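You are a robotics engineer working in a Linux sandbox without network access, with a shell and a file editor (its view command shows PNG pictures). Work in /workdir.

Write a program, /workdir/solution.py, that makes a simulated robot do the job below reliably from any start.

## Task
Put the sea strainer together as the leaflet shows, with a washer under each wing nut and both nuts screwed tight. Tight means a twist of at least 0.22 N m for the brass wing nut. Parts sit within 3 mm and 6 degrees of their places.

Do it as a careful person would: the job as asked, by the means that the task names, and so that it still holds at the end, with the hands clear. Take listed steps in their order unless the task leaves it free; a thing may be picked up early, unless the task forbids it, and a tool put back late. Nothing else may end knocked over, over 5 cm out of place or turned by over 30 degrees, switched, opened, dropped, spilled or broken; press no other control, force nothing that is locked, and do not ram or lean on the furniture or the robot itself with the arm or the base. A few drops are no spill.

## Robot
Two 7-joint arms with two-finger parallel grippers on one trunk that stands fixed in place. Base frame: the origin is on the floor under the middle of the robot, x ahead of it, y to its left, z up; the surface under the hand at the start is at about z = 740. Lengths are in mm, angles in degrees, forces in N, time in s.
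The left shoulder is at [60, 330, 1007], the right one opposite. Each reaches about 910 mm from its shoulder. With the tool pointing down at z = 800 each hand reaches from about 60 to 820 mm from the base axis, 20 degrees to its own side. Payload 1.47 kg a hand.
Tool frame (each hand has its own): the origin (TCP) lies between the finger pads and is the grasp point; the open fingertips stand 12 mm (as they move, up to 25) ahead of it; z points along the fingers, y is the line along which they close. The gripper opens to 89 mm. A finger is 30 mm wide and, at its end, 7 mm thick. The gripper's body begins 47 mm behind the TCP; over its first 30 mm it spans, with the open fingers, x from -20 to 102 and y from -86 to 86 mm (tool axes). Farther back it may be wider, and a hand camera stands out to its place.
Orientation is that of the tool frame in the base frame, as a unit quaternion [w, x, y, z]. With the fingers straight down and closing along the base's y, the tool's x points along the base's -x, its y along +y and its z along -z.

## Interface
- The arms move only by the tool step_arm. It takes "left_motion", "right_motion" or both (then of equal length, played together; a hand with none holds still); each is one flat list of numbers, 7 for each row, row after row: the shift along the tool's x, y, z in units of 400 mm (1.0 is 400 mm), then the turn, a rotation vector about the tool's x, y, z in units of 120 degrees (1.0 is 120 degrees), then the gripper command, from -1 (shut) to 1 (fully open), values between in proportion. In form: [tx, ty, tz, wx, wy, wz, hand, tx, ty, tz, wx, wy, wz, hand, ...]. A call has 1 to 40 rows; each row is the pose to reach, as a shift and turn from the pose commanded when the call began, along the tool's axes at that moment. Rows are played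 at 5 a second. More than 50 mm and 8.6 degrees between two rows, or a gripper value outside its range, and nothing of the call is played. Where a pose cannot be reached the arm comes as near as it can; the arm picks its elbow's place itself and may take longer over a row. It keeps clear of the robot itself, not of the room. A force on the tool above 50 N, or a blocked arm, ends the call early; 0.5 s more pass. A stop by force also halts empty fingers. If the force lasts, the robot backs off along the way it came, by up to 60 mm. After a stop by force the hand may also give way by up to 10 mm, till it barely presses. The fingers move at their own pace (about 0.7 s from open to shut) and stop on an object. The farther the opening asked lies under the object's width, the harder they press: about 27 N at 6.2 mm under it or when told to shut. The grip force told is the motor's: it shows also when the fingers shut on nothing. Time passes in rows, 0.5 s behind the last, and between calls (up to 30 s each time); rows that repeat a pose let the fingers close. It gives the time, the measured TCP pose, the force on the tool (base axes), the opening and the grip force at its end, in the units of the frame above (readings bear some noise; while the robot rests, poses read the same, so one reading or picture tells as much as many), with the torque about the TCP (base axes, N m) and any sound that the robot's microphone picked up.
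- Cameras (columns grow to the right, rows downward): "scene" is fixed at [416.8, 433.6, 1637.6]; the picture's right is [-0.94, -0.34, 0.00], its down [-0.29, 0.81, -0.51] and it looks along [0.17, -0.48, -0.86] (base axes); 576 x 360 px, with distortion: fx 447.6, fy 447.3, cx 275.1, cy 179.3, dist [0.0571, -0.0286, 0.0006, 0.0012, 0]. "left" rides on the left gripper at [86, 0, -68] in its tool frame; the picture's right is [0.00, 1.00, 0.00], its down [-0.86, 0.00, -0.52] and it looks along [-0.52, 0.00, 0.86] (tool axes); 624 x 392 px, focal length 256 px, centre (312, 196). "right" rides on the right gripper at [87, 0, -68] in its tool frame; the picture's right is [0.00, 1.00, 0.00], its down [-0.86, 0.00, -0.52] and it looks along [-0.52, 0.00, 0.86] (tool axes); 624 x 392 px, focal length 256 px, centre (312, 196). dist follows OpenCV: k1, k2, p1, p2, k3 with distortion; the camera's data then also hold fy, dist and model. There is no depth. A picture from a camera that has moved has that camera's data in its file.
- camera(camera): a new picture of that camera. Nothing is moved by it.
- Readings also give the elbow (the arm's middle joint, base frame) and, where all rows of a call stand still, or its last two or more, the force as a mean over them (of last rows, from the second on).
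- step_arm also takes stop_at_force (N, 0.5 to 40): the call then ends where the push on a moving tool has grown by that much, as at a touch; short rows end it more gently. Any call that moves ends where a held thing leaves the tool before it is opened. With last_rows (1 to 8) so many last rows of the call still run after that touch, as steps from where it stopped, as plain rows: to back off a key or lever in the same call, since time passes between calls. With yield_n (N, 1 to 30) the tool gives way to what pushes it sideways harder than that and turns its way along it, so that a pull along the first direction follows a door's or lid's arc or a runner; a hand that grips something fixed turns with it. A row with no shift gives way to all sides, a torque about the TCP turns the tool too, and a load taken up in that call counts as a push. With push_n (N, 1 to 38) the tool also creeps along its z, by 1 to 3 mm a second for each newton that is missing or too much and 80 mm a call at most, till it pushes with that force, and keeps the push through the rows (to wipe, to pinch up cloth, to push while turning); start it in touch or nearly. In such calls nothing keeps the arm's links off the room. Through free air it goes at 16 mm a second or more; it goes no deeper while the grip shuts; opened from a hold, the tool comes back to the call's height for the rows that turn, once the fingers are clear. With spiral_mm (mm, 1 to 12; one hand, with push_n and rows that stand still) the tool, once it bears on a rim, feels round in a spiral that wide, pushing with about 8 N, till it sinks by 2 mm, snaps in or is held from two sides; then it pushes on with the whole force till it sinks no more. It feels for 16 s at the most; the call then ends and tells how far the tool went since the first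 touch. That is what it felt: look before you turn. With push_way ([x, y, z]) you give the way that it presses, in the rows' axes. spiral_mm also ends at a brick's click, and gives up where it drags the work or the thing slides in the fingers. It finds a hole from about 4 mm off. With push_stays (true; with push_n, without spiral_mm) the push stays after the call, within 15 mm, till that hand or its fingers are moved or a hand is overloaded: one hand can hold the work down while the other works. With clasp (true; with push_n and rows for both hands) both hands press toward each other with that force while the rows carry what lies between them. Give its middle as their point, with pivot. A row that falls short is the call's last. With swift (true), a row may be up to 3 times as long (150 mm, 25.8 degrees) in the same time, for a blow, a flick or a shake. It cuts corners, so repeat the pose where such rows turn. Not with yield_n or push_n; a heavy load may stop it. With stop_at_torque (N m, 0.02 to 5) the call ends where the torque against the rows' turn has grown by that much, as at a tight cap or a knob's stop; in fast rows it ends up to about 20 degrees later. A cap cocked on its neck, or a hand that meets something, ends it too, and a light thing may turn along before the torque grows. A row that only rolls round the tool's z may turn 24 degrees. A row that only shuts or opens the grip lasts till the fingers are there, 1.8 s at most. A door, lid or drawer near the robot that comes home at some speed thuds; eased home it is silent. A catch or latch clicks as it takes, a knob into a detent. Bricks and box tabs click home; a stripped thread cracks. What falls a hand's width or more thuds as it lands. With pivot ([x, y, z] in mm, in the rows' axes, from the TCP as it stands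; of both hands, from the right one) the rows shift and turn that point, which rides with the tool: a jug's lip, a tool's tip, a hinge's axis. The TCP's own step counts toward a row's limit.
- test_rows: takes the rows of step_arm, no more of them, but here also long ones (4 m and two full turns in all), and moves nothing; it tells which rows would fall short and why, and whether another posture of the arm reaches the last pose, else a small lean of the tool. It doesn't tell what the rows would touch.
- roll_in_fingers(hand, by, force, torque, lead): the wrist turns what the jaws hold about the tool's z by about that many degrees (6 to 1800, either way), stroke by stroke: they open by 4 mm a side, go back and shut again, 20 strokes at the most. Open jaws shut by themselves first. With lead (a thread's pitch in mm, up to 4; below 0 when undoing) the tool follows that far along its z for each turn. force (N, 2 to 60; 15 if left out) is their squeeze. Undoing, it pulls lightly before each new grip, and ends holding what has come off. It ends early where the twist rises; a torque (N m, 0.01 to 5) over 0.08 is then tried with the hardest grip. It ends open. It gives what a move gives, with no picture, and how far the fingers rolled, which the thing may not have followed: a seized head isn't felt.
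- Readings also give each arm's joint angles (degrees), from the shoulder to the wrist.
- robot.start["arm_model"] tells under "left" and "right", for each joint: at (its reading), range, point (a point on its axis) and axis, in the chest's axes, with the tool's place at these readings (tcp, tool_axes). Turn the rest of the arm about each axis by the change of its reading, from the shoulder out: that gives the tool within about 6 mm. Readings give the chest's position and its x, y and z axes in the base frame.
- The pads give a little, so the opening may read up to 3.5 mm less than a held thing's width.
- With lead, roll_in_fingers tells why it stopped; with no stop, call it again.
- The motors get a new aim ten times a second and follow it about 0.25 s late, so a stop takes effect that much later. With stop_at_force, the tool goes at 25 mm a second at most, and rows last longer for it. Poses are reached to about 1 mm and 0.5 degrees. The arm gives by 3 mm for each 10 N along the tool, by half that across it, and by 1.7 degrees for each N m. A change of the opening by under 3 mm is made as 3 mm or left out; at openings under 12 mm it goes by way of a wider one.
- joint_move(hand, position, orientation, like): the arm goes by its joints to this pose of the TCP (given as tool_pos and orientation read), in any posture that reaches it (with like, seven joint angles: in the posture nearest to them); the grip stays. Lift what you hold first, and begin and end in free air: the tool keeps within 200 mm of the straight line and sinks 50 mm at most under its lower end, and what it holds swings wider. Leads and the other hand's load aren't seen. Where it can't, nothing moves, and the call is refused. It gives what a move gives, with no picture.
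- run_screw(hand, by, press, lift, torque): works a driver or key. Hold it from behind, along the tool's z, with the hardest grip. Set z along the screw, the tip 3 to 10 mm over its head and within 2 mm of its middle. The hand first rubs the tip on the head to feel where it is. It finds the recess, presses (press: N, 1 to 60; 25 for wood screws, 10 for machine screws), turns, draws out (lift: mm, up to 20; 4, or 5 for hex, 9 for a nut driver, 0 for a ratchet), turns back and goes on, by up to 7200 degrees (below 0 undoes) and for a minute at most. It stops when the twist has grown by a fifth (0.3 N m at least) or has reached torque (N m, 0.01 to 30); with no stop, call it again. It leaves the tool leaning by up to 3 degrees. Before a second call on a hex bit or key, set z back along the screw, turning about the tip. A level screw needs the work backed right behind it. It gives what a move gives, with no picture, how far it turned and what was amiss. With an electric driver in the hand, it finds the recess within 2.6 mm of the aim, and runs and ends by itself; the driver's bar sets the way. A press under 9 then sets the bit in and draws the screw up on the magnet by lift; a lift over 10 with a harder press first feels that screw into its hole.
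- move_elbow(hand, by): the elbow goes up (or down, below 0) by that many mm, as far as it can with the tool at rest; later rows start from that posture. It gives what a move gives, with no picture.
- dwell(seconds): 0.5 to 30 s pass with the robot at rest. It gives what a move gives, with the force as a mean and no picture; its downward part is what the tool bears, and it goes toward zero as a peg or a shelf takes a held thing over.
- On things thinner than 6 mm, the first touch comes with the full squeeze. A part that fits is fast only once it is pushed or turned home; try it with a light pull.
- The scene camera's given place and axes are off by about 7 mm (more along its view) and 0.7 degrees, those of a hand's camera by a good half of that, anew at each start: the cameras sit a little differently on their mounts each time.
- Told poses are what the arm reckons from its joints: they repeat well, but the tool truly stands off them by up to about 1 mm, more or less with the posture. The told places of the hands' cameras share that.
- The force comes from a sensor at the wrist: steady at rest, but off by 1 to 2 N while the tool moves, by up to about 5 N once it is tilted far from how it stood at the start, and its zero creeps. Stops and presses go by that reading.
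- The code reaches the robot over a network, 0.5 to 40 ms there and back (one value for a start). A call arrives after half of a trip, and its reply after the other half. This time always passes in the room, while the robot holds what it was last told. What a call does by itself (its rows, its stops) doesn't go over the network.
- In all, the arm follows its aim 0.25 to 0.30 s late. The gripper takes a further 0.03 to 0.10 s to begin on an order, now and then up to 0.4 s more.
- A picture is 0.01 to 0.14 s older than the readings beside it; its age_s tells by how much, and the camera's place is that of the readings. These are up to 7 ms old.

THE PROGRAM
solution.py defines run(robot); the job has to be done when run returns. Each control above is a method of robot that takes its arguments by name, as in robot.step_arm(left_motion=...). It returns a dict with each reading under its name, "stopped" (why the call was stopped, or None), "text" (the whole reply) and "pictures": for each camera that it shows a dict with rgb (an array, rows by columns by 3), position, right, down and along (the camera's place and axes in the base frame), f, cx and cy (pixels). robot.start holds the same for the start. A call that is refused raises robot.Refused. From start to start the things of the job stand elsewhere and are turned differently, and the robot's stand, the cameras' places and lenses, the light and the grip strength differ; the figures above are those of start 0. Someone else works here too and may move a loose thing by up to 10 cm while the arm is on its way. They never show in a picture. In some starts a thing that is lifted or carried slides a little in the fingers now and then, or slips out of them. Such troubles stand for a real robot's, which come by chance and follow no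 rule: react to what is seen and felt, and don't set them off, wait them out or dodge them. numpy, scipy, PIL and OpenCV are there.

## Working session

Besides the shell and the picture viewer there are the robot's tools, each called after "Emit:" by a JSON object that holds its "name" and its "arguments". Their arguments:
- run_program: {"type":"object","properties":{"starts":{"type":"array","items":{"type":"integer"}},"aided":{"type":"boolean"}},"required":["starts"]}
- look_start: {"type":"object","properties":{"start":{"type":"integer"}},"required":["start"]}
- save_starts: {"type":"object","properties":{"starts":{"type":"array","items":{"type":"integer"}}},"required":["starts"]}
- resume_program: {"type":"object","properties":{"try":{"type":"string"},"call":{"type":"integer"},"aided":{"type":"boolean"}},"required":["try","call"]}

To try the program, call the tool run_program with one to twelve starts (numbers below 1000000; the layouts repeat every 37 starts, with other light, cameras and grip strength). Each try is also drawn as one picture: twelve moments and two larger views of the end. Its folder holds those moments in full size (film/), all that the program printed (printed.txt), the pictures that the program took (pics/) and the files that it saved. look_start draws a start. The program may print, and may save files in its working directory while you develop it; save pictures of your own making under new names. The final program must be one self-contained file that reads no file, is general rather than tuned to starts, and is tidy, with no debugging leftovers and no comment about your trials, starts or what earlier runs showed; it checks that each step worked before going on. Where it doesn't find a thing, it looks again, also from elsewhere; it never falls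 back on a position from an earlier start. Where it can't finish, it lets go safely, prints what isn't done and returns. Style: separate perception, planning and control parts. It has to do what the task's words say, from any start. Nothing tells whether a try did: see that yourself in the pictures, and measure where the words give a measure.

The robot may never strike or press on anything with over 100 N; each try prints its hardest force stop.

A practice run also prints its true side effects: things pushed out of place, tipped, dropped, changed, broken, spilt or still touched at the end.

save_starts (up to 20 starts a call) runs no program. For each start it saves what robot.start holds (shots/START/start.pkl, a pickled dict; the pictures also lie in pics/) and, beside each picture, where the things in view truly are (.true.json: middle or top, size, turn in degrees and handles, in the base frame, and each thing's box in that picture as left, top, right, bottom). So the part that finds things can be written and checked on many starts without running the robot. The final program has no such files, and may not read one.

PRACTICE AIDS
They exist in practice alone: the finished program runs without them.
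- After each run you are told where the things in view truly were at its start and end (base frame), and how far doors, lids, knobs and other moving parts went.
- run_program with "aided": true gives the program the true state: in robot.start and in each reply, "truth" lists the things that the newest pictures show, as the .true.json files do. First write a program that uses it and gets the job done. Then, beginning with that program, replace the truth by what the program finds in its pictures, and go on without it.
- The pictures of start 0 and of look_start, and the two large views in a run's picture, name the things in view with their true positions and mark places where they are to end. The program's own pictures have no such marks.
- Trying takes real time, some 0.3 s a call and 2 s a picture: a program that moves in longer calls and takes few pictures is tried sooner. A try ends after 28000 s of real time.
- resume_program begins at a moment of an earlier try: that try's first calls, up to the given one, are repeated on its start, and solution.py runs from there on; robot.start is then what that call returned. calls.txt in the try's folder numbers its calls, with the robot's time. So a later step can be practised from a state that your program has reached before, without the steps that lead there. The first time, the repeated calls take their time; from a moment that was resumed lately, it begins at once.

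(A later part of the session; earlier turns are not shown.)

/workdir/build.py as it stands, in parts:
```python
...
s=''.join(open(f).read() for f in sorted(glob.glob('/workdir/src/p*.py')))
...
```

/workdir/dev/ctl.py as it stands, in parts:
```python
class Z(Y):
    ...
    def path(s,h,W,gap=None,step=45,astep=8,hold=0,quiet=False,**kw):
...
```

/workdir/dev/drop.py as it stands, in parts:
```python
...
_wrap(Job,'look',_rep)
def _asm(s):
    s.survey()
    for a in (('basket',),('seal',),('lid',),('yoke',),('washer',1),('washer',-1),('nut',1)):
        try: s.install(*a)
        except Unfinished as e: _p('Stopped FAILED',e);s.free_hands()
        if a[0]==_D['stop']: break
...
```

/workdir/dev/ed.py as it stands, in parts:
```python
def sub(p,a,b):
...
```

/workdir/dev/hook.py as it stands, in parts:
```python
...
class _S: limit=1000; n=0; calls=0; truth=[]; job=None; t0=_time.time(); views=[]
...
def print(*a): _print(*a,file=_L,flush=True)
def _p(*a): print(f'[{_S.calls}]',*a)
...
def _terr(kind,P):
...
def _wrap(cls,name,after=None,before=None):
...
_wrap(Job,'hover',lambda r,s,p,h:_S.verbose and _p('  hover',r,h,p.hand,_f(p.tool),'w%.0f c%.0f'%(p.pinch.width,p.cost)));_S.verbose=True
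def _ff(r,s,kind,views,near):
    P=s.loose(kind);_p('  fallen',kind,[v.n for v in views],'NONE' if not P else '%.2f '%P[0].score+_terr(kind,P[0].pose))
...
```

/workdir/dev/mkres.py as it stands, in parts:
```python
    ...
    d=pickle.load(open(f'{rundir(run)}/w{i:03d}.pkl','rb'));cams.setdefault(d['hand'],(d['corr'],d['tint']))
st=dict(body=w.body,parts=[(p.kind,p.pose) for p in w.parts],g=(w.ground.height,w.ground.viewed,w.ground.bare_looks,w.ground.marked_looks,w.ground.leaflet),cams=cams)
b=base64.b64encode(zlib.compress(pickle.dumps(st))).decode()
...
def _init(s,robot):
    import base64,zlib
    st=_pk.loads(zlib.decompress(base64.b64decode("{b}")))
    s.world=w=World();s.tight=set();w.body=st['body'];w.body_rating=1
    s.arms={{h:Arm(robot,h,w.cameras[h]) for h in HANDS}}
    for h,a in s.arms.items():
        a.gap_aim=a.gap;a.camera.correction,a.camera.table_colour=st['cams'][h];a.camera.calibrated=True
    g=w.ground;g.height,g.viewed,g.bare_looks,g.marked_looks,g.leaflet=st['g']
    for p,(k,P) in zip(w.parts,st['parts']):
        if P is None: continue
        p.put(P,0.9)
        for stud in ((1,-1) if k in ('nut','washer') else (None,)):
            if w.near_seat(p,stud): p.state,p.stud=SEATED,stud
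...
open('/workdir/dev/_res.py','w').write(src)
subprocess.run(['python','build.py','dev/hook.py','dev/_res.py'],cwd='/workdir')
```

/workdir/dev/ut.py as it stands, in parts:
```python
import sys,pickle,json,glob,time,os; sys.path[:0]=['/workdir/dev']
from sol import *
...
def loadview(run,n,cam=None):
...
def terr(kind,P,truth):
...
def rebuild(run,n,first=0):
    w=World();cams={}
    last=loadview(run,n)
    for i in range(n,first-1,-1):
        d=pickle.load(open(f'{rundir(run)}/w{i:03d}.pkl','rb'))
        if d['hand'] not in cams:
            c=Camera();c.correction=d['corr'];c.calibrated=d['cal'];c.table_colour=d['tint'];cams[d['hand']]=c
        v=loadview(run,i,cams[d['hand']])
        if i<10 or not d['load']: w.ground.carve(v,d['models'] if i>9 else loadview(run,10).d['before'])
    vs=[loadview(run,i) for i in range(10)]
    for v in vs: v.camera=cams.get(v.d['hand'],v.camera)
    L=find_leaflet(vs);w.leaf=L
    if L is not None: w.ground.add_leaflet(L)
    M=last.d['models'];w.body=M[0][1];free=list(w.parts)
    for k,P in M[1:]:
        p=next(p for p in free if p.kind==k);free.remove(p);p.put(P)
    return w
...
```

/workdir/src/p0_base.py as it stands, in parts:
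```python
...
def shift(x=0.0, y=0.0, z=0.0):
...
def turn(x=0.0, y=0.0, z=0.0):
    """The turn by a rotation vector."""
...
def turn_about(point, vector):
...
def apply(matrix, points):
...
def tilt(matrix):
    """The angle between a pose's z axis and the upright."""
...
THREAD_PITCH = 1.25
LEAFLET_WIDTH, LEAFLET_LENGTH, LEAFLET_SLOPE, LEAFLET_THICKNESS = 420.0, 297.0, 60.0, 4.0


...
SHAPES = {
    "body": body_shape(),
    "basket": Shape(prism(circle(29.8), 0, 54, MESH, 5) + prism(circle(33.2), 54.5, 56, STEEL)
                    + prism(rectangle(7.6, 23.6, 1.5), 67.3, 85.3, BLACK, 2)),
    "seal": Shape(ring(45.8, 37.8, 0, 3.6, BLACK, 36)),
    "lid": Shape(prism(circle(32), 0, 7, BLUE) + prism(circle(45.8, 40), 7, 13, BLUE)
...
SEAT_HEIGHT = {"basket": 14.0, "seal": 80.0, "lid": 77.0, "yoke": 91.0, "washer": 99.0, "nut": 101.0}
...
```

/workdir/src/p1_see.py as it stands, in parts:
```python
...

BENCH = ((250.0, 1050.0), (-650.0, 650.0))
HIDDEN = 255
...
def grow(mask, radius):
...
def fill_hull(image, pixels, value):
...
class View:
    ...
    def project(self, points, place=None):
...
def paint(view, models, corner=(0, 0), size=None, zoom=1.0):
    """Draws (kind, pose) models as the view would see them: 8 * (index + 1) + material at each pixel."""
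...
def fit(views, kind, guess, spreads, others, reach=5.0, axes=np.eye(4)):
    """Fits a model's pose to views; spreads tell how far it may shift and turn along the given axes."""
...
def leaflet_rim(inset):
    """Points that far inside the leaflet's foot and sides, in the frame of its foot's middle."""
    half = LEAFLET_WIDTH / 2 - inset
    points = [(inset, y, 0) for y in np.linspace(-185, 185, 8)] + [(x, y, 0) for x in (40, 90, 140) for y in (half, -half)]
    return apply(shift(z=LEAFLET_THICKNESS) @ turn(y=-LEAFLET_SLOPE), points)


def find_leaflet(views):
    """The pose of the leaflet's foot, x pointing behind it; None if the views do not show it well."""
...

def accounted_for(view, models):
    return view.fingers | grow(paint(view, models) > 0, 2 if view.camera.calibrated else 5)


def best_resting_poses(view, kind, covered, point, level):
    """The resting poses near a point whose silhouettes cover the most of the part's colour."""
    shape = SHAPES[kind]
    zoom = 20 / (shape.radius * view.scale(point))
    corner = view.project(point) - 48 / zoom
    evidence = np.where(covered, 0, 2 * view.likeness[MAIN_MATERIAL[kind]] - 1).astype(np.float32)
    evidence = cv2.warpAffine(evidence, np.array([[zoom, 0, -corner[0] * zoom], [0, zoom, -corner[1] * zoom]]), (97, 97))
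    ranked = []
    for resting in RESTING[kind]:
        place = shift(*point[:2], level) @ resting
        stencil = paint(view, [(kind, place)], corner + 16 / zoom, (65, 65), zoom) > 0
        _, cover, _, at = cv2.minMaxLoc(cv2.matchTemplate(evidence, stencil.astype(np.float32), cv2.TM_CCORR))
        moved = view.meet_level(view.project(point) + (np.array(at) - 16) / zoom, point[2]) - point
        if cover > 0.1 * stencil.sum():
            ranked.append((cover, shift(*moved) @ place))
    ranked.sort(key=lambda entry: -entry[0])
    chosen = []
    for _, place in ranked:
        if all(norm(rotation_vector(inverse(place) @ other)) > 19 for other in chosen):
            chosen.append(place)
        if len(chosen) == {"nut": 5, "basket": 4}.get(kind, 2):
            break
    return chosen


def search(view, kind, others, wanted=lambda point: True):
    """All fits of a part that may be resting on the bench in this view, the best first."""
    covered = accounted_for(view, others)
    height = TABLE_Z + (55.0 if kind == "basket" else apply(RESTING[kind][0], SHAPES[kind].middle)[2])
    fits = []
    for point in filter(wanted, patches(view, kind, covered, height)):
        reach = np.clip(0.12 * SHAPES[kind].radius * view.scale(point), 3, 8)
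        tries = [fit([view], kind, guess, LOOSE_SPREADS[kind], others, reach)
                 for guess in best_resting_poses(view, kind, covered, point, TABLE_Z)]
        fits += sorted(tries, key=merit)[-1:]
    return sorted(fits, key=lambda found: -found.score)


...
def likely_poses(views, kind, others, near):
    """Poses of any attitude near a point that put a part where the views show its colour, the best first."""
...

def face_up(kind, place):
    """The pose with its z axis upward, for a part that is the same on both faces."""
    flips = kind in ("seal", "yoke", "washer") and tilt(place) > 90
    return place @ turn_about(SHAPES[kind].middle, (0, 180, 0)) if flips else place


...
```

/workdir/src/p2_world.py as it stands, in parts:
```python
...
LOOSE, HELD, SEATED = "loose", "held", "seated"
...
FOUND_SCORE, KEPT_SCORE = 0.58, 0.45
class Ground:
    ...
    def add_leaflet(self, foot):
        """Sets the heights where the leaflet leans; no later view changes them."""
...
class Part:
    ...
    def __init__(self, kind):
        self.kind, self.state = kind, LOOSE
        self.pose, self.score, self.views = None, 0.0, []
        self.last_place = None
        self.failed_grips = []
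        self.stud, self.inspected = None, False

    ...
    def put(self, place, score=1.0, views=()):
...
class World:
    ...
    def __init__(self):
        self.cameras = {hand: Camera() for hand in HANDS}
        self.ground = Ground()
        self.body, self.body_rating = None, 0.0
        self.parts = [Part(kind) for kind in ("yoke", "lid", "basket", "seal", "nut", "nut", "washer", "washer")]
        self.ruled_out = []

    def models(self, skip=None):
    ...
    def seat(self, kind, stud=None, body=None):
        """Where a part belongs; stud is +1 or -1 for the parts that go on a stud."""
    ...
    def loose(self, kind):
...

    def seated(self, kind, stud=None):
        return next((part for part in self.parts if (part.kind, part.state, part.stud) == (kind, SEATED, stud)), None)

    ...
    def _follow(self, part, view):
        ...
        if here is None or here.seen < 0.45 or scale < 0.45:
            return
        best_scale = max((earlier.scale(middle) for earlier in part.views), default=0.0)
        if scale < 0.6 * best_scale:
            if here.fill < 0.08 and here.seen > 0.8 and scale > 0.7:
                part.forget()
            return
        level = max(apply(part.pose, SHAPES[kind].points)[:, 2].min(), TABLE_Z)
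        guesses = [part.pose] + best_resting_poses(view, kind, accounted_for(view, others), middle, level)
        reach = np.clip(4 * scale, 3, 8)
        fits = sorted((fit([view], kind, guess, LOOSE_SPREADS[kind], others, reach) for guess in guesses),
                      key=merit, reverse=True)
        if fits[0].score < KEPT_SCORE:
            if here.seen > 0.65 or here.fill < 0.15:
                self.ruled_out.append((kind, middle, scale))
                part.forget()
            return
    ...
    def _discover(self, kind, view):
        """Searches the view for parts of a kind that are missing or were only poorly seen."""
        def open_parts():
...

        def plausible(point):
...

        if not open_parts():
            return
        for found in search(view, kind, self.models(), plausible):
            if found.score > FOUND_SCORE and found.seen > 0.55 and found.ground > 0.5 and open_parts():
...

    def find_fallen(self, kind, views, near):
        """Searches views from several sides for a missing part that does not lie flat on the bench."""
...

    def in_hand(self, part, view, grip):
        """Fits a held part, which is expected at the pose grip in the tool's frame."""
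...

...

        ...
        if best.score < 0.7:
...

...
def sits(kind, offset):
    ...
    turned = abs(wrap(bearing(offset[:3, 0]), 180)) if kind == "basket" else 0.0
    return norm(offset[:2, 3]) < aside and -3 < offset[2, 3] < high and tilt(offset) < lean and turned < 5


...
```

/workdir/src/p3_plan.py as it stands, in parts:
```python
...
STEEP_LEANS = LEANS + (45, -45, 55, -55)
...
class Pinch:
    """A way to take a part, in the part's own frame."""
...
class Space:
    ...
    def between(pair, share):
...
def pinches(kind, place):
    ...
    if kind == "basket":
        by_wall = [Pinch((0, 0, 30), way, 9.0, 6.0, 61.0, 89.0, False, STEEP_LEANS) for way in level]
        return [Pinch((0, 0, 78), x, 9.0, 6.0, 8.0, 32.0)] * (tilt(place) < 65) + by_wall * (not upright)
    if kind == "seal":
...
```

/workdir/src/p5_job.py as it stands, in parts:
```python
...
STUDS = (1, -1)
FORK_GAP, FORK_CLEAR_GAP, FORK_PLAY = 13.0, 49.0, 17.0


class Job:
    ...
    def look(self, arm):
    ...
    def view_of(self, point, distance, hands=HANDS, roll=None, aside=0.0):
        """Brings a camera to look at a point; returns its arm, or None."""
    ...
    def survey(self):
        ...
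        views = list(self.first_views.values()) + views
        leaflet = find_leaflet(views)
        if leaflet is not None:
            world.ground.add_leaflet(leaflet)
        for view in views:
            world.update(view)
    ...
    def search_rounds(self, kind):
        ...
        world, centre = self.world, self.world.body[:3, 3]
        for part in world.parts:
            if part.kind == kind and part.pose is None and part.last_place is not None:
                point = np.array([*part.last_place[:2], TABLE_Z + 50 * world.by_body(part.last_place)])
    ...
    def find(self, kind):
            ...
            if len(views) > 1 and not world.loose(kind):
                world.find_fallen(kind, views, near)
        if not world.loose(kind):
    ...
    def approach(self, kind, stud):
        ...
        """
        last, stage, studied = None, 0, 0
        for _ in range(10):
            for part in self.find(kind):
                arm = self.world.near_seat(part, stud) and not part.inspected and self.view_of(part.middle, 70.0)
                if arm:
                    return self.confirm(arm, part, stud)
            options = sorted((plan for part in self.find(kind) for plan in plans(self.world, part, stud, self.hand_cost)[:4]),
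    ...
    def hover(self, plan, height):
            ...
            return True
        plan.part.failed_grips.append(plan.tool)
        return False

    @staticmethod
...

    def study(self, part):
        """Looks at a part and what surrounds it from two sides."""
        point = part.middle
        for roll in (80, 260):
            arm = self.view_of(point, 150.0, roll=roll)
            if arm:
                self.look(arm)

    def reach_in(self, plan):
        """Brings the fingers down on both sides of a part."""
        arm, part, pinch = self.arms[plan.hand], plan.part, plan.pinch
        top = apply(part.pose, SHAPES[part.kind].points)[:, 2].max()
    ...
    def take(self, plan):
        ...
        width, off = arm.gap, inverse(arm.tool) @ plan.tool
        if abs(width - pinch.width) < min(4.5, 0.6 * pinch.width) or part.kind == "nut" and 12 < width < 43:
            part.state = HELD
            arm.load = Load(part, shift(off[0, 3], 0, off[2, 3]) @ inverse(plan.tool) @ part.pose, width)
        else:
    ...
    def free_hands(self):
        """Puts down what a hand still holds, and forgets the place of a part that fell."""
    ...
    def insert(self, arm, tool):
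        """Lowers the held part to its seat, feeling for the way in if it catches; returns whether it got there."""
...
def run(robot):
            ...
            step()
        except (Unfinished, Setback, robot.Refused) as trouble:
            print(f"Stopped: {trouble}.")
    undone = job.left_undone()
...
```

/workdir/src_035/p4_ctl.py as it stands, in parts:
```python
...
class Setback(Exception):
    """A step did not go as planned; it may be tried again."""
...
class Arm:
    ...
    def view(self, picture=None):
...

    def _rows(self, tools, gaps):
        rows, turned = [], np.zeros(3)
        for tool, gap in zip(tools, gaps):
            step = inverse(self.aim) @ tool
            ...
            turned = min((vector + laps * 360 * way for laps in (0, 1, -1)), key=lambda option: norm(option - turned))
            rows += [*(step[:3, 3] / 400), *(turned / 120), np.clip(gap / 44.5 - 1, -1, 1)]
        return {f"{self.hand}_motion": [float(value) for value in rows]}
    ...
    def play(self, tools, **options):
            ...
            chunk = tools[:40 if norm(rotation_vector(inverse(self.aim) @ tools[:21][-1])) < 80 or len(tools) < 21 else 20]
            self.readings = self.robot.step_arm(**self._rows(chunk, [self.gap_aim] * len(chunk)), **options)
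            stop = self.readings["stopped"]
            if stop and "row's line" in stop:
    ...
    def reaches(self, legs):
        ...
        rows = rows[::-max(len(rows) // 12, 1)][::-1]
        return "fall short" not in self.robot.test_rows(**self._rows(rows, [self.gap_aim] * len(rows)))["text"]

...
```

View /workdir/v/m.png

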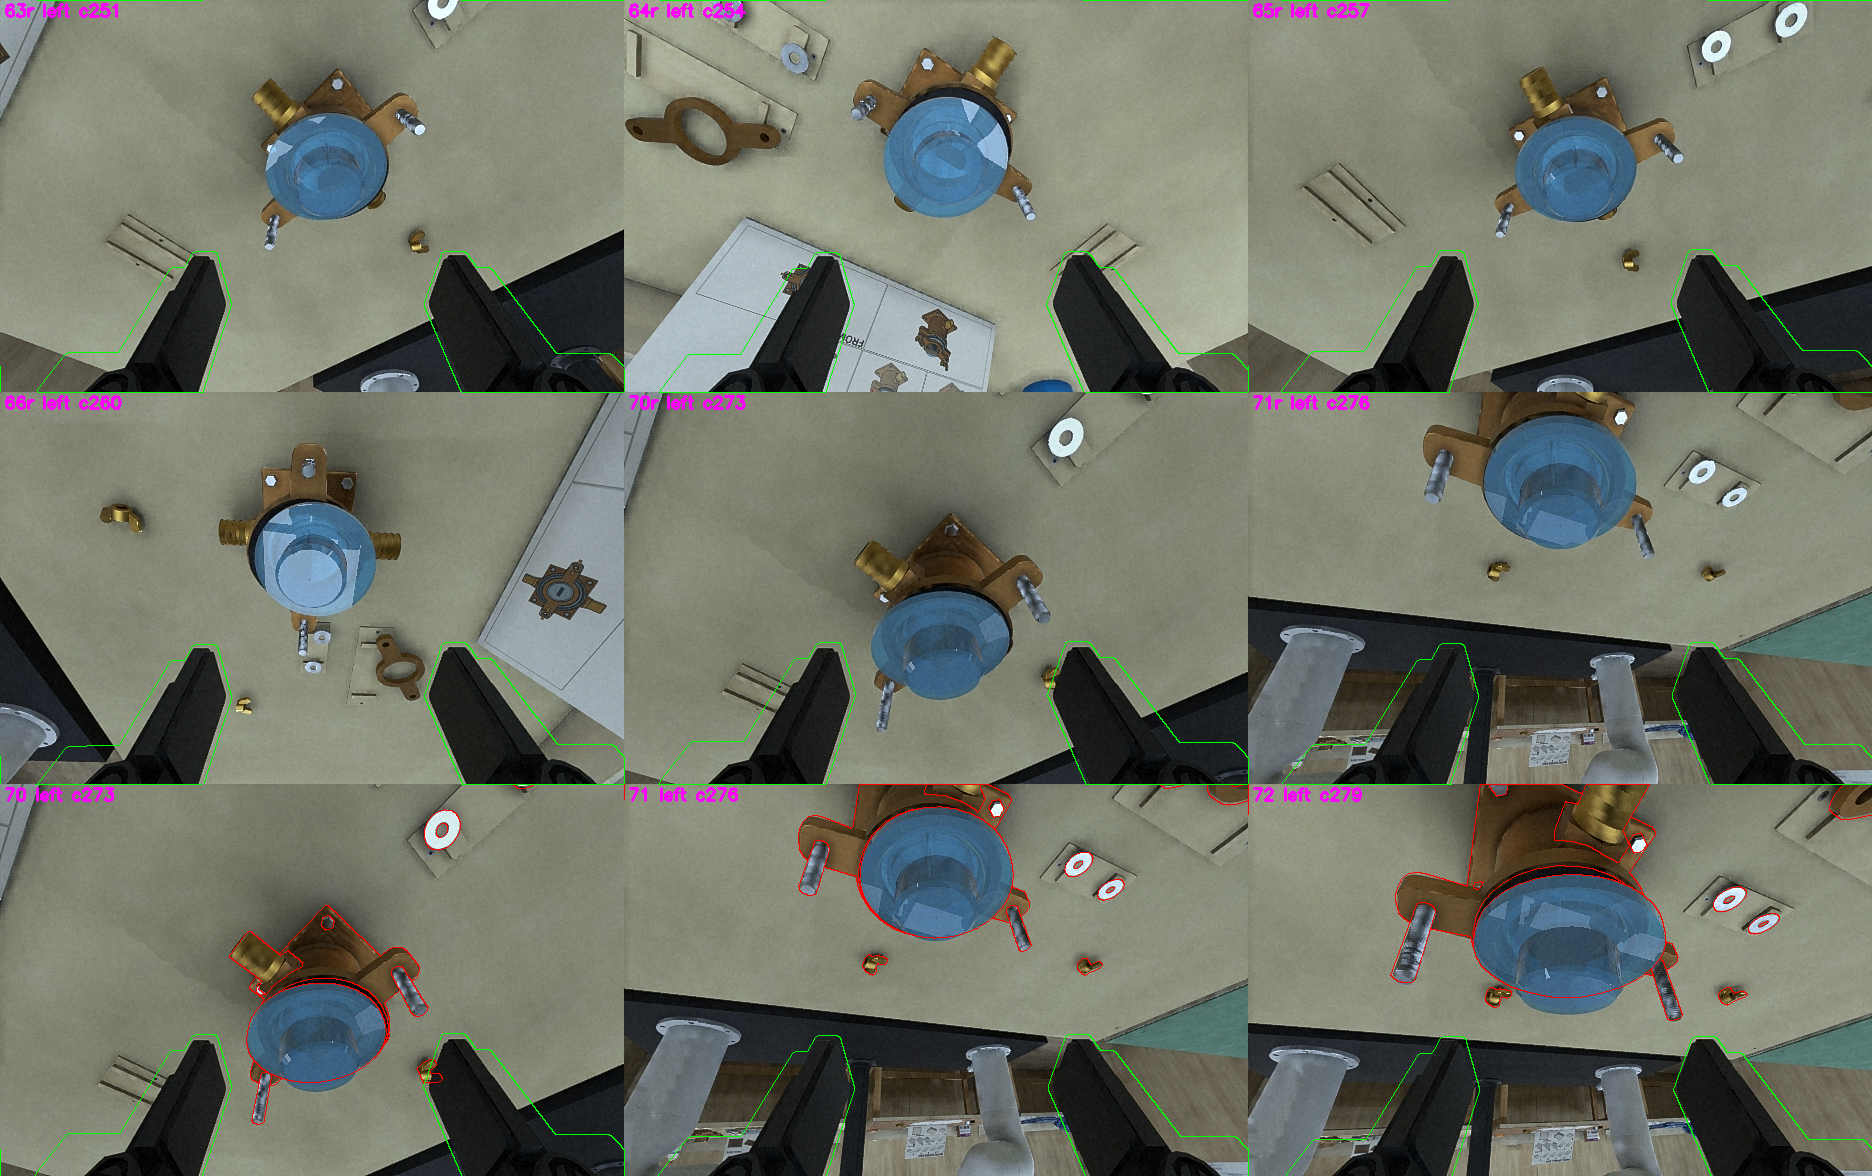

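```bash
cd /workdir; sed -n '/DROP washer/,/install (.nut/p' runs/036_start161/log.txt | grep -v -e hover -e untwist | cut -c1-210; echo; sed -n '/DROP washer/,/install (.nut/p' runs/036_start144/log.txt | grep -v -e hover -e untwist | cut -c1-210
```

```text
[443] DROP washer at [  4.6 -48.4 138.7]
Trying again: dropped on purpose.
[444]   lost washer v107 [574.2  12.6 890.8]
[448] LANDED washer v108 [(array([  5.3, -47.7, 100. ]), 0, -30.0), (array([   5.3, -208.7,    9. ]), 0, -91.0)]
[451] take v109 left [ 574.  -147.2  770.1] hd-180 ln4 seats w24 e0 c9 sc0.94 [ 575.5 -147.2  749.5] tl4 | err[-0.5  0.8  0.5] tl0
[454]   closed 24.0 27.8 z 770.7 F [ 0.6 -0.2  0.1]
[456]   held v110 0.95/0.9 slid [-0.6 -0.6  0.7] [ 0.8 -2.5 -0.2] [ 575.3 -146.5  765.2] tl2 | err[-0.7  0.5  0.2] tl2
[458]     heard: thud / STOP stopped in row 6 (left hand): the held thing left the tool; the commanded pose is now the measured one
Trying again: the washer slipped out of the fingers.
[458]   lost washer v110 [571.6 -38.8 872.3]
[471] take v113 right [598.5 -36.7 770.2] hd-60 ln46 seats w22 e8 c110 sc0.89 [595.2 -30.6 741.9] tl1 | err[0.2 0.4 0.9] tl0
[476]   pressed [598.5 -36.6 767.7] [-2.4 -0.5  8. ]
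[477]   pressed [599.6 -36.8 767.9] [-1.   0.1  6.8]
[477]   closed 22.4 27.6 z 767.9 F [-1.   0.1  6.8]
[478]     STOP stopped in row 3 (right hand): the held thing left the tool; the commanded pose is now the measured one
Trying again: the washer slipped out of the fingers.
[478]   lost washer v113 [595.4 -33.3 746.2]
[495] take v118 right [599.  -35.7 769.1] hd-90 ln46 seats w22 e17 c112 sc0.93 [599.  -28.7 740.8] tl0 | err[ 1.   0.3 -0.2] tl0
[500]   pressed [599.1 -35.8 767.5] [-2.1  0.1  7.2]
[501]   pressed [599.3 -37.  767.2] [-2.4 -1.3  8.1]
[501]   closed 0.0 21.1 z 767.2 F [-2.4 -1.3  8.1]
Trying again: the fingers did not close on the washer.
[509]   lost washer v119 [599.  -28.7 740.8]
[517] take v121 right [606.4 -18.4 768.4] hd-75 ln52 seats w22 e25 c118 sc0.93 [603.7  -8.5 741.1] tl2 | err[0.7 0.5 0.1] tl0
[522]   pressed [606.8 -18.6 766.5] [0.2 0.8 7.4]
[523]   pressed [606.3 -18.6 766.6] [-0.5  0.5  7.2]
[523]   closed 22.4 28.2 z 766.6 F [-0.5  0.5  7.2]
[526]   held v122 0.98/0.9 slid [-1.8  0.8  1.4] [ 0.  -0.8  0.2] [610.4 -31.3 765.9] tl3 | err[ 0.4  0.7 -2.1] tl0
[529]   held v123 0.98/0.9 slid [-1.1 -0.3 -0. ] [ 0.1 -0.4 -0.1] [570.3 129.2 867.5] tl0 | err[ 0.3  0.2 -2.5] tl2
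[532]   insert True [572.8 117.7 875.1] hd-75 ln55 off [-0.1 -0.6 -0.3] F [0.2 1.1 0.7] gap 22.4
[532]   let_go [572.7 117.1 874.8] hd-75 ln56 gap 22.4 F [0.2 1.1 0.7]
[536]   on_seat v124 0.99/0.9 [ 0.4  0.2 -2.9] [570.2 128.8 836.9] tl0 | err[ 0.2  0.8 -3.1] tl0
[536] == install ('washer', -1) clock 821.6 real 2395 cpu 294
[549]   fallen washer [125, 126, 127, 128] 0.91 [576.8  12.5 841.2] tl6 | err[ 0.8 -0.5  1.2] tl0
[556] take v130 right [576.4   3.9 868.4] hd-89 ln49 seats w22 e0 c100 sc0.93 [576.7  12.5 840.6] tl3 | err[ 0.7 -0.5  0.6] tl0
[559]   pressed [576.9   3.8 866.1] [-0.7  0.6  6.9]
[560]   pressed [577.    4.5 866.3] [-1.   1.   7.3]
[560]   closed 22.4 27.7 z 866.3 F [-1.   1.   7.3]
[562]   held v131 0.99/0.9 slid [-1.3  0.6  2.3] [-0.   3.1 -0. ] [578.   13.3 870.4] tl7 | err[ 1.   0.3 -1.6] tl0
[564]     heard: thud / STOP stopped in row 3 (right hand): the held thing left the tool; the commanded pose is now the measured one
Trying again: the washer slipped out of the fingers.
[564]   lost washer v131 [570.1  -7.6 866.4]
[574] take v134 right [483.5  -9.3 768.7] hd-75 ln54 seats w22 e0 c97 sc0.92 [480.9   1.3 741.7] tl1 | err[-0.1  0.3  0.7] tl0
[577]   pressed [483.4  -9.4 766.4] [-1.2  0.5  5.8]
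[578]   pressed [483.2  -9.7 766.8] [-0.6  0.9  6.3]
[578]   closed 22.4 28.6 z 766.8 F [-0.6  0.9  6.3]
[579]     STOP stopped in row 3 (right hand): the held thing left the tool; the commanded pose is now the measured one
Trying again: the washer slipped out of the fingers.
[579]   lost washer v134 [480.5   1.5 750.3]
[593] take v137 left [485.1   0.1 768.9] hd-150 ln53 seats w22 e0 c108 sc0.92 [494.2   5.6 741.8] tl1 | err[0.2 0.6 0.8] tl0
[596]   pressed [486.3  -0.8 766.8] [0.  0.8 7. ]
[597]   pressed [486.2  -1.9 767. ] [-0.1 -0.2  8.2]
[597]   closed 22.4 27.8 z 767.0 F [-0.1 -0.2  8.2]
[599]   held v138 0.98/0.9 slid [-1.4 -0.3  0.9] [-0.  -2.6 -0. ] [493.7   6.2 754.2] tl3 | err[-0.3  0.2 -0.8] tl1
[601]     STOP stopped in row 4 (left hand): the held thing left the tool; the commanded pose is now the measured one
Trying again: the washer slipped out of the fingers.
[601]   lost washer v138 [501.6   4.6 773.6]
[612] take v141 left [489.3   2.5 768. ] hd-120 ln54 seats w22 e0 c108 sc0.94 [494.7  11.8 740.9] tl0 | err[-0.3 -0.2 -0.1] tl0
[615]   pressed [490.    1.8 766.8] [-1.7  1.3  6.5]
[616]   pressed [489.8   0.8 766.7] [-0.5 -0.3  5.8]
[616]   closed 22.4 27.7 z 766.7 F [-0.5 -0.3  5.8]
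[617]     STOP stopped in row 3 (left hand): the held thing left the tool; the commanded pose is now the measured one
Trying again: the washer slipped out of the fingers.
[617]   lost washer v141 [496.6  12.  751. ]
[628] take v144 left [480.2  11.4 769.3] hd-150 ln53 seats w22 e0 c107 sc0.92 [489.5  16.9 742.2] tl1 | err[-0.5 -0.1  1.2] tl0
[631]   pressed [480.4  11.  766.9] [-0.6 -0.1  5.8]
[632]   pressed [480.9  10.4 766.9] [-0.9 -0.1  5.7]
[632]   closed 22.4 27.3 z 766.9 F [-0.9 -0.1  5.7]
[634]   held v145 0.98/0.9 slid [-0.8 -0.2  1.7] [ 0.1 -2.6  0.1] [490.5  17.7 755. ] tl3 | err[-0.5  0.7 -1. ] tl0
[639]   held v146 0.97/0.9 slid [-1.4  0.   0.6] [ 0.1 -1.5 -0. ] [571.4  -6.2 864.6] tl2 | err[ 0.4  0.8 -1.4] tl3
[642]   insert True [570.7   6.2 873.6] hd90 ln58 off [ 0.1 -0.3 -0.2] F [ 0.7 -0.7 -0.6] gap 22.4
[642]   let_go [570.8   5.9 873.4] hd90 ln58 gap 22.4 F [ 0.7 -0.7 -0.6]
[646]   on_seat v147 0.98/0.9 [ 0.7  0.4 -2.9] [570.5  -8.7 836.8] tl0 | err[ 0.5 -0.7 -3.2] tl0
[646] == install ('nut', 1) clock 970.9 real 2517 cpu 302

[268] DROP washer at [  8.5 -54.4 135.9]
Trying again: dropped on purpose.
[269]   lost washer v59 [579.3  56.9 888. ]
[273] LANDED washer v60 [(array([  9.1, -55.7, 100. ]), 0, -51.0), (array([  14.1, -208.7,    9. ]), 0, -90.0)]
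[276] take v61 left [585.1 -97.4 769.5] hd-180 ln2 seats w24 e0 c0 sc0.93 [585.7 -97.4 748.8] tl2 | err[ 0.7  0.6 -0.2] tl0
[279]   closed 24.0 21.3 z 769.2 F [ 0.3 -0.4  0.7]
[281]   held v62 0.96/0.9 slid [ 0.5 -0.6  0.3] [ 0.4 -1.1  0.4] [585.7 -96.1 764.5] tl1 | err[ 0.7  0.9 -0.5] tl1
[284]   held v63 0.89/0.9 slid [-1.6  0.5  0.2] [0.  2.6 0.1] [572.9 177.4 867.4] tl3 | err[-0.1 -0.6 -0.6] tl1
[286]   held v64 0.88/0.9 slid [-0.   0.4  0.2] [ 0.3 -0.3 -1.3] [569.1 178.  867.2] tl0 | err[ 0.1 -1.  -0.8] tl3
[289]   insert True [569.7 180.  867.9] hd-91 ln1 off [-0.1 -0.1  0.8] F [ 1.6 -2.3  1. ] gap 24.0
[289]   let_go [569.6 179.9 868.7] hd-91 ln1 gap 24.0 F [ 1.6 -2.3  1. ]
[293]   on_seat v65 0.94/0.8 [-0.5  0.1 -0.8] [569.8 178.6 839.1] tl1 | err[-0.2  0.6 -0.9] tl0
[293] == install ('washer', -1) clock 387.5 real 1594 cpu 206
[306]   fallen washer [66, 67, 68, 69] NONE
[319]   fallen washer [66, 67, 68, 69, 70, 71, 72, 73] 0.91 [580.   55.7 839.3] tl2 | err[-0.   0.7 -0.7] tl0
[325] take v75 left [583.3  66.4 866.1] hd77 ln55 seats w22 e0 c100 sc0.92 [580.2  55.3 839.4] tl1 | err[ 0.2  0.3 -0.6] tl0
[328]   pressed [584.   66.4 864.9] [-1.2  3.5  6.6]
[329]   pressed [584.   66.5 865.3] [-1.4  3.7  7.1]
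[329]   closed 22.7 20.9 z 865.3 F [-1.4  3.7  7.1]
[331]   held v76 0.98/0.9 slid [ 1.  -0.7  0.5] [ 0.1 -1.7 -0.8] [581.1  54.3 872.3] tl2 | err[ 1.1 -0.7  0.3] tl0
[334]   held v77 0.97/0.9 slid [-0.1 -0.2  0.5] [ 0.1 -0.3  0.1] [570.   42.3 865.4] tl0 | err[ 1.  -0.7 -0.6] tl2
[338]     the left tool went since the first touch: [-2.7, 6.2, -5.9]
[338]   pressed [564.5  64.2 878. ] [-3.1  4.3  3.8]
[338]   insert False [569.8  56.1 872.2] hd89 ln56 off [-5.3  8.1  5.8] F [-3.1  4.3  3.8] gap 2.4
Trying again: the washer slipped out of the fingers.
[339]   lost washer v77 [566.7  49.7 869.5]
[340]     heard: thud
[350] take v80 left [498.3  34.7 767.9] hd-135 ln54 seats w22 e0 c105 sc0.96 [506.2  42.4 740.9] tl0 | err[ 1.2  1.4 -0.1] tl180
[353]   pressed [498.9  34.3 767. ] [-2.8  0.2  8.6]
[354]   pressed [498.9  34.9 767.1] [-2.1 -0.2  6.1]
[354]   closed 22.4 20.7 z 767.1 F [-2.1 -0.2  6.1]
[356]   held v81 0.98/0.9 slid [-0.3 -0.2  0.2] [ 0.  -0.4  0.7] [506.4  42.2 756.3] tl0 | err[ 0.4  1.2 -0.7] tl179
[358]     heard: thud / STOP stopped in row 20 (left hand): the held thing left the tool; the commanded pose is now the measured one
Trying again: the washer slipped out of the fingers.
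[358]   lost washer v81 [565.1  44.9 876.2]
[370] take v84 right [443.2 -24.2 768. ] hd-75 ln54 seats w22 e0 c101 sc0.96 [440.7 -13.4 741. ] tl1 | err[-0.3  0.6 -0. ] tl180
[373]   pressed [444.  -24.  766.9] [-1.2 -1.   6.9]
[374]   pressed [444.1 -23.9 767. ] [-1.9 -1.3  7. ]
[374]   closed 22.4 20.8 z 767.0 F [-1.9 -1.3  7. ]
[376]   held v85 0.99/0.9 slid [ 0.1 -0.5  0.8] [ 0.  -1.   0.2] [440.5 -13.3 755.6] tl1 | err[-0.5  0.7 -0.4] tl180
[379]   held v86 0.98/0.9 slid [-0.7  0.2  0.2] [ 0.   0.4 -0. ] [570.1  42.4 865.6] tl0 | err[ 0.1  0.4 -1.4] tl179
[382]   insert True [570.5  31.1 873.8] hd-90 ln55 off [-0.   0.8  0. ] F [-0.5 -0.3  0.1] gap 22.4
[382]   let_go [570.5  31.9 873.8] hd-90 ln54 gap 22.4 F [-0.5 -0.3  0.1]
[386]   on_seat v87 0.98/1.0 [-0.1 -0.3 -0.9] [570.1  43.  838.9] tl0 | err[ 0.1  1.  -1.1] tl180
[386] == install ('nut', 1) clock 564.4 real 2082 cpu 251
```

```bash
cd /workdir; cat > /tmp/e.py <<'E'
import sys; sys.path.insert(0,'/workdir/dev')
from ed import *
sub('src/p1_see.py','BENCH = ((250.0,','BENCH = ((210.0,')
between('src/p1_see.py','def accounted_for(','def best_resting_poses(','''def accounted_for(view, models, leaflet=None):
    """Where a view shows the fingers, a known part or the leaflet."""
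    painted = paint(view, models)
    if leaflet is not None:
        corners = [(x, y * LEAFLET_WIDTH / 2, 0) for x in (0, LEAFLET_LENGTH) for y in (1, -1)]
        fill_hull(painted, view.project(apply(leaflet @ LEAFLET_FACE, corners)), 1)
    return view.fingers | grow(painted > 0, 2 if view.camera.calibrated else 5)


''')
sub('src/p1_see.py','''    return apply(shift(z=LEAFLET_THICKNESS) @ turn(y=-LEAFLET_SLOPE), points)''','''    return apply(LEAFLET_FACE, points)''')
sub('src/p0_base.py','''LEAFLET_WIDTH, LEAFLET_LENGTH, LEAFLET_SLOPE, LEAFLET_THICKNESS = 420.0, 297.0, 60.0, 4.0
''','''LEAFLET_WIDTH, LEAFLET_LENGTH, LEAFLET_SLOPE = 420.0, 297.0, 60.0
LEAFLET_FACE = shift(z=4.0) @ turn(y=-LEAFLET_SLOPE)
''')
sub('src/p1_see.py','''def search(view, kind, others, wanted=lambda point: True):''','''def search(view, kind, others, leaflet=None, wanted=lambda point: True):''')
sub('src/p1_see.py','''    covered = accounted_for(view, others)
    height''','''    covered = accounted_for(view, others, leaflet)
    height''')
between('src/p1_see.py','def face_up(',None,'''def look_alikes(kind, place):
    """The poses that a part's colour alone does not tell apart; one that is the same on both faces is taken face up."""
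    if kind == "basket":
        return [place @ turn(z=spin) for spin in range(0, 180, 30)]
    flipped = place @ turn_about((0, 0, 10) if kind == "lid" else SHAPES[kind].middle, (0, 180, 0))
    return [place, flipped] if kind == "lid" else [flipped if kind != "nut" and tilt(place) > 90 else place]


def locate(views, kind, others, near, hunch):
    """The best fit to views from several sides of a part that may lean or hang in any way near a point."""
    def best_of(guesses):
        return max((fit(views, kind, guess, (4, 4, 4, 8, 8, 8), others, 5.0) for guess in guesses), key=merit)

    rough = best_of([hunch] + [look_alikes(kind, guess)[0] for guess in likely_poses(views, kind, others, near)[:8]])
    return best_of(look_alikes(kind, rough.pose))
''')
sub('src/p2_world.py','''        self.body, self.body_rating = None, 0.0
''','''        self.body, self.body_rating, self.leaflet = None, 0.0, None
''')
sub('src/p2_world.py','''accounted_for(view, others), middle, level)''','''accounted_for(view, others, self.leaflet), middle, level)''')
sub('src/p2_world.py','''search(view, kind, self.models(), plausible)''','''search(view, kind, self.models(), self.leaflet, plausible)''')
between('src/p2_world.py','    def find_fallen(','    def in_hand(','''    def find_askew(self, part, views, near):
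        """Searches views from several sides for a part that may not lie flat on the bench."""
        hunch = self.seat(part.kind) if part.pose is None else part.pose
        found = locate(views, part.kind, self.models(part), near, hunch)
        if found.score > KEPT_SCORE and found.seen > 0.35:
            part.put(found.pose, found.score, views[-4:])

''')
sub('src/p2_world.py','''and -3 < offset[2, 3] < high''','''and -5 < offset[2, 3] < high''')
sub('src/p2_world.py','''    def seated(self, kind, stud=None):''','''    def missing(self, kind):
        return [part for part in self.parts if part.kind == kind and part.pose is None]

    def seated(self, kind, stud=None):''')
sub('src/p5_job.py','''        leaflet = find_leaflet(views)
        if leaflet is not None:
            world.ground.add_leaflet(leaflet)
''','''        world.leaflet = find_leaflet(views)
        if world.leaflet is not None:
            world.ground.add_leaflet(world.leaflet)
''')
sub('src/p5_job.py','''        for part in world.parts:
            if part.kind == kind and part.pose is None and part.last_place is not None:''','''        for part in world.missing(kind):
            if part.last_place is not None:''')
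sub('src/p5_job.py','''world.find_fallen(kind, views, near)''','''world.find_askew(world.missing(kind)[0], views, near)''')
between('src/p5_job.py','    def study(','    def reach_in(','''    def study(self, part):
        """Looks at a part and what surrounds it from three sides, and fits it anew."""
        point, views = part.middle, []
        for roll in (60, 180, 300):
            arm = self.view_of(point, 140.0, roll=roll)
            if arm:
                views.append(self.look(arm))
        if len(views) > 1:
            self.world.find_askew(part, views, point)

''')
sub('src/p3_plan.py','''        by_wall = [Pinch((0, 0, 30), way, 9.0, 6.0, 61.0, 89.0, False, STEEP_LEANS) for way in level]
        return [Pinch((0, 0, 78), x, 9.0, 6.0, 8.0, 32.0)] * (tilt(place) < 65) + by_wall * (not upright)''',
'''        anyhow = [Pinch((0, 0, high), way, 9.0, 6.0, width, opening, False, STEEP_LEANS, cost=cost)
                  for high, width, opening, cost in ((30, 61.0, 89.0, 0), (77, 12.0, 40.0, 30)) for way in level]
        return [Pinch((0, 0, 78), x, 9.0, 6.0, 8.0, 32.0)] * (tilt(place) < 65) + anyhow * (not upright)''')
sub('src/p5_job.py','''        if abs(width - pinch.width) < min(4.5, 0.6 * pinch.width) or part.kind == "nut" and 12 < width < 43:''',
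'''        least, most = ODD_WIDTHS.get(part.kind, (0, 0))
        if abs(width - pinch.width) < min(4.5, 0.6 * pinch.width) or least < width < most:''')
sub('src/p5_job.py','''FORK_GAP, FORK_CLEAR_GAP, FORK_PLAY = 13.0, 49.0, 17.0
''','''FORK_GAP, FORK_CLEAR_GAP, FORK_PLAY = 13.0, 49.0, 17.0
ODD_WIDTHS = {"nut": (12, 43), "basket": (5, 27)}  # a nut or the basket's tab may turn while the fingers close
''')
sub('src/p5_job.py','''        last, stage, studied = None, 0, 0
        for _ in range(10):
''','''        last, stage, studied = None, 0, 0
        for part in self.world.loose(kind):
            if part.misses % 3 == 2:
                self.study(part)
        for _ in range(10):
''')
sub('src/p5_job.py','''        part.failed_grips.append(plan.tool)
        self.reach_in(plan)''','''        part.failed_grips.append(plan.tool)
        part.misses += 1
        self.reach_in(plan)''')
sub('src/p5_job.py','''            part.state = HELD
''','''            part.state, part.misses = HELD, 0
''')
sub('src/p2_world.py','''        self.failed_grips = []
''','''        self.failed_grips, self.misses = [], 0
''')
sub('src/p4_ctl.py','''            self.readings = self.robot.step_arm(**self._rows(chunk, [self.gap_aim] * len(chunk)), **options)
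''','''            try:
                self.readings = self.robot.step_arm(**self._rows(chunk), **options)
            except self.robot.Refused as refusal:
                raise Setback(f"a move was refused: {refusal}") from refusal
''')
sub('src/p4_ctl.py','''self._rows(rows, [self.gap_aim] * len(rows))''','''self._rows(rows)''')
sub('src/p4_ctl.py','''    def _rows(self, tools, gaps):
        rows, turned = [], np.zeros(3)
        for tool, gap in zip(tools, gaps):''','''    def _rows(self, tools):
        rows, turned = [], np.zeros(3)
        for tool in tools:''')
sub('src/p4_ctl.py','''np.clip(gap / 44.5 - 1, -1, 1)''','''np.clip(self.gap_aim / 44.5 - 1, -1, 1)''')
sub('src/p5_job.py','''        except (Unfinished, Setback, robot.Refused) as trouble:
            print(f"Stopped: {trouble}.")''','''        except Exception as trouble:  # whatever went wrong, the hands are still to let go and withdraw
            print(f"Stopped: {trouble}.")''')
between('dev/hook.py','def _ff(',None,'''def _ff(r,s,part,views,near):
    _p('  fallen',part.kind,[v.n for v in views],'NONE' if part.pose is None else '%.2f '%part.score+_terr(part.kind,part.pose))
_wrap(World,'find_askew',_ff)
def _tr(f):
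    def g(s):
        try: return f(s)
        except (Unfinished,Setback): raise
        except Exception: print(_tb.format_exc());raise
    return g
_r1=run
def run(robot):
    Job.assemble=_tr(Job.assemble);Job.withdraw=_tr(Job.withdraw);_r1(robot)
    import resource;_p('== end rss',resource.getrusage(0).ru_maxrss//1024)
''')
sub('dev/ut.py','''L=find_leaflet(vs);w.leaf=L''','''L=find_leaflet(vs);w.leaflet=L''')
sub('dev/mkres.py','''st=dict(body=w.body,''','''st=dict(body=w.body,leaflet=w.leaflet,''')
sub('dev/mkres.py','''w.body_rating=1''','''w.body_rating=1;w.leaflet=st['leaflet']''')
sub('dev/drop.py','''        except Unfinished as e: _p('Stopped FAILED',e);s.free_hands()''','''        except Unfinished as e: _p('Stopped FAILED',e);return''')
sub('dev/drop.py','''def _asm(s):''','''_in=Job.install
def _inst(s,*a):
    _S.limit=_S.calls+260
    try: return _in(s,*a)
    finally: _S.limit=5000
Job.install=_inst
def _asm(s):''')
E
python /tmp/e.py; python build.py; cd dev; cat > t8.py <<'E'
from ut import *
for run,ns,kind in (('036_start146',range(63,67),'lid'),('036_start152',range(13,17),'basket'),('036_start142',range(18,22),'basket'),('036_start144',range(66,70),'washer'),('036_start151',range(25,29),'seal')):
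    vs=[loadview(run,n) for n in ns];M=vs[-1].d['before']
    if kind!='washer': M=[m for m in M if m[0]!=kind]
    t=time.time();f=locate(vs,kind,M,M[0][1][:3,3],M[0][1]@shift(z=SEAT_HEIGHT[kind]));print(run,kind,'%.2f %.2f'%(f.score,f.seen),terr(kind,f.pose,vs[-1].d['truth']),'%.1f'%(time.time()-t))
for run,ns in (('036_start150',(14,17,18,21)),('036_start161',range(13,36)),('036_start146',range(13,36))):
    w=rebuild(run,13)
    for n in ns:
        v=loadview(run,n);M=[m for m in v.d['before'] if m[0]!='basket']
        for f in search(v,'basket',M,w.leaflet)[:1]:
            if f.score>.2: print(run,n,'%.2f %.2f %.2f'%f[1:],terr('basket',f.pose,v.d['truth']))
E
python t8.py; python t11.py 036_start142:16:basket
```

```text
036_start146 lid 0.42 0.99 [572.9  59.  832.4] tl9 | err[-3.1 -1.  -7.6] tl7 0.8
036_start152 basket 0.85 0.99 [ 604.3 -150.2  788.3] tl18 | err[-0.7  0.8 -1.7] tl17 dyaw-1.5 1.6
036_start142 basket 0.50 0.97 [ 599.2 -174.3  780.5] tl10 | err[-12.8  -0.3   7.5] tl87 dyaw68.4 1.5
036_start144 washer 0.93 0.99 [579.9  55.8 839.2] tl1 | err[-0.1  0.8 -0.8] tl0 0.8
036_start151 seal 0.90 0.84 [570.5  65.5 784.8] tl81 | err[-0.5  0.5 -0.2] tl80 1.2
036_start150 14 0.42 0.98 0.61 [ 733.1 -182.9  772.7] tl88 | err[0.1 4.1 0.7] tl88 dyaw73.7
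036_start150 17 0.56 0.37 0.83 [ 200.5 -181.   772.8] tl87 | err[-532.5    6.     0.8] tl88 dyaw31.2
036_start150 18 0.42 0.98 0.62 [ 716.4 -162.5  772.3] tl86 | err[-16.6  24.5   0.3] tl88 dyaw-27.6
036_start150 21 0.37 0.95 0.55 [ 731.  -182.1  773.2] tl87 | err[-2.   4.9  1.2] tl88 dyaw66.8
036_start161 17 0.58 0.22 0.96 [206.6 -79.8 772.6] tl87 | err[ -35.4 -232.8   -0.4] tl87 dyaw-30.3
036_start161 20 0.48 0.48 0.90 [241.6 153.3 772.7] tl87 | err[-0.4  0.3 -0.3] tl87 dyaw31.0
036_start161 21 0.83 0.34 0.38 [717.4 714.8 772.4] tl87 | err[475.4 561.8  -0.6] tl87 dyaw49.0
036_start161 22 0.75 0.14 0.98 [235.8 160.6 772.6] tl87 | err[-6.2  7.6 -0.4] tl87 dyaw16.6
036_start161 24 0.21 0.94 0.36 [845.5 -60.7 772.7] tl87 | err[ 603.5 -213.7   -0.3] tl87 dyaw-24.1
036_start161 25 0.51 0.31 0.65 [ 181.7 -344.3  772.7] tl87 | err[ -60.3 -497.3   -0.3] tl87 dyaw-29.7
036_start161 26 0.39 0.59 0.63 [838.2 -63.  772.5] tl87 | err[ 596.2 -216.    -0.5] tl87 dyaw-27.6
036_start161 27 0.74 0.23 1.00 [1018.5 -638.7  772.5] tl87 | err[ 776.5 -791.7   -0.5] tl87 dyaw29.0
036_start161 28 0.52 0.50 0.14 [1019.3 -680.6  772.8] tl87 | err[ 777.3 -833.6   -0.2] tl87 dyaw60.2
036_start161 30 0.33 0.92 0.42 [943.6 535.6 772.7] tl87 | err[701.6 382.6  -0.3] tl87 dyaw-63.8
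036_start161 31 0.32 0.44 0.68 [184.1 339.5 772.8] tl87 | err[-57.9 186.5  -0.2] tl87 dyaw-27.1
036_start161 33 0.27 0.77 0.40 [826.5 310.5 772.7] tl87 | err[584.5 157.5  -0.3] tl87 dyaw-25.4
036_start161 34 0.25 0.58 0.57 [902.  579.1 772.7] tl87 | err[660.  426.1  -0.3] tl87 dyaw70.3
036_start161 35 0.26 0.98 0.37 [937.8 547.  772.6] tl87 | err[695.8 394.   -0.4] tl87 dyaw5.1
036_start146 13 0.35 0.98 1.00 [516.5 402.7 773.4] tl87 | err[ 1.5 -2.3  0.4] tl87 dyaw-74.8
036_start146 15 0.28 0.99 0.40 [926.2 551.7 772.6] tl87 | err[411.2 146.7  -0.4] tl87 dyaw-46.1
036_start146 16 0.27 0.98 0.36 [926.3 297.6 772.6] tl87 | err[ 411.3 -107.4   -0.4] tl87 dyaw5.9
036_start146 17 0.22 0.98 0.33 [926.6 298.  772.5] tl87 | err[ 411.6 -107.    -0.5] tl87 dyaw-86.5
036_start146 18 0.33 0.98 0.36 [937.  540.8 771.9] tl87 | err[422.  135.8  -1.1] tl87 dyaw-45.3
036_start146 21 0.70 0.16 0.98 [201.7 -92.3 772.6] tl87 | err[-313.3 -497.3   -0.4] tl87 dyaw-88.2
036_start146 23 0.35 0.29 0.91 [531.  482.6 772.6] tl87 | err[16.  77.6 -0.4] tl87 dyaw-49.1
036_start146 24 0.44 0.46 0.54 [202.6 197.2 772.8] tl87 | err[-312.4 -207.8   -0.2] tl87 dyaw-2.9
036_start146 26 0.24 0.72 0.92 [518.2 457.7 772.7] tl87 | err[ 3.2 52.7 -0.3] tl87 dyaw-2.2
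036_start146 28 0.22 0.90 0.58 [922.1 -70.8 772.6] tl87 | err[ 407.1 -475.8   -0.4] tl87 dyaw1.7
036_start146 29 0.54 0.35 0.78 [ 936.6 -423.8  772.7] tl87 | err[ 421.6 -828.8   -0.3] tl87 dyaw10.6
036_start146 31 0.86 0.14 1.00 [ 996.6 -625.8  772.6] tl87 | err[  481.6 -1030.8    -0.4] tl87 dyaw-26.5
036_start146 32 0.47 0.57 0.17 [1030.9 -677.3  773. ] tl87 | err[  515.9 -1082.3    -0. ] tl87 dyaw72.4
036_start146 34 0.49 0.98 1.00 [515.  378.7 772.7] tl88 | err[ -0.  -26.3  -0.3] tl87 dyaw12.9
036_start146 35 0.60 0.22 0.78 [184.5 315.4 772.8] tl87 | err[-330.5  -89.6   -0.2] tl87 dyaw6.3
036_start142:16:basket [ 611.4 -173.5  772.9] tilt 88 4 0.1s
   right [ 73.4 -90.3  50.2] ln8 w12 o40 d9 c140 False
   right [ 74.7 -90.6  49.9] ln0 w12 o40 d9 c144 False
   right [ 73.4 -90.3  50.2] ln8 w12 o40 d9 c224 False
   right [ 76.  -90.9  50.2] ln8 w12 o21 d9 c238 False
```

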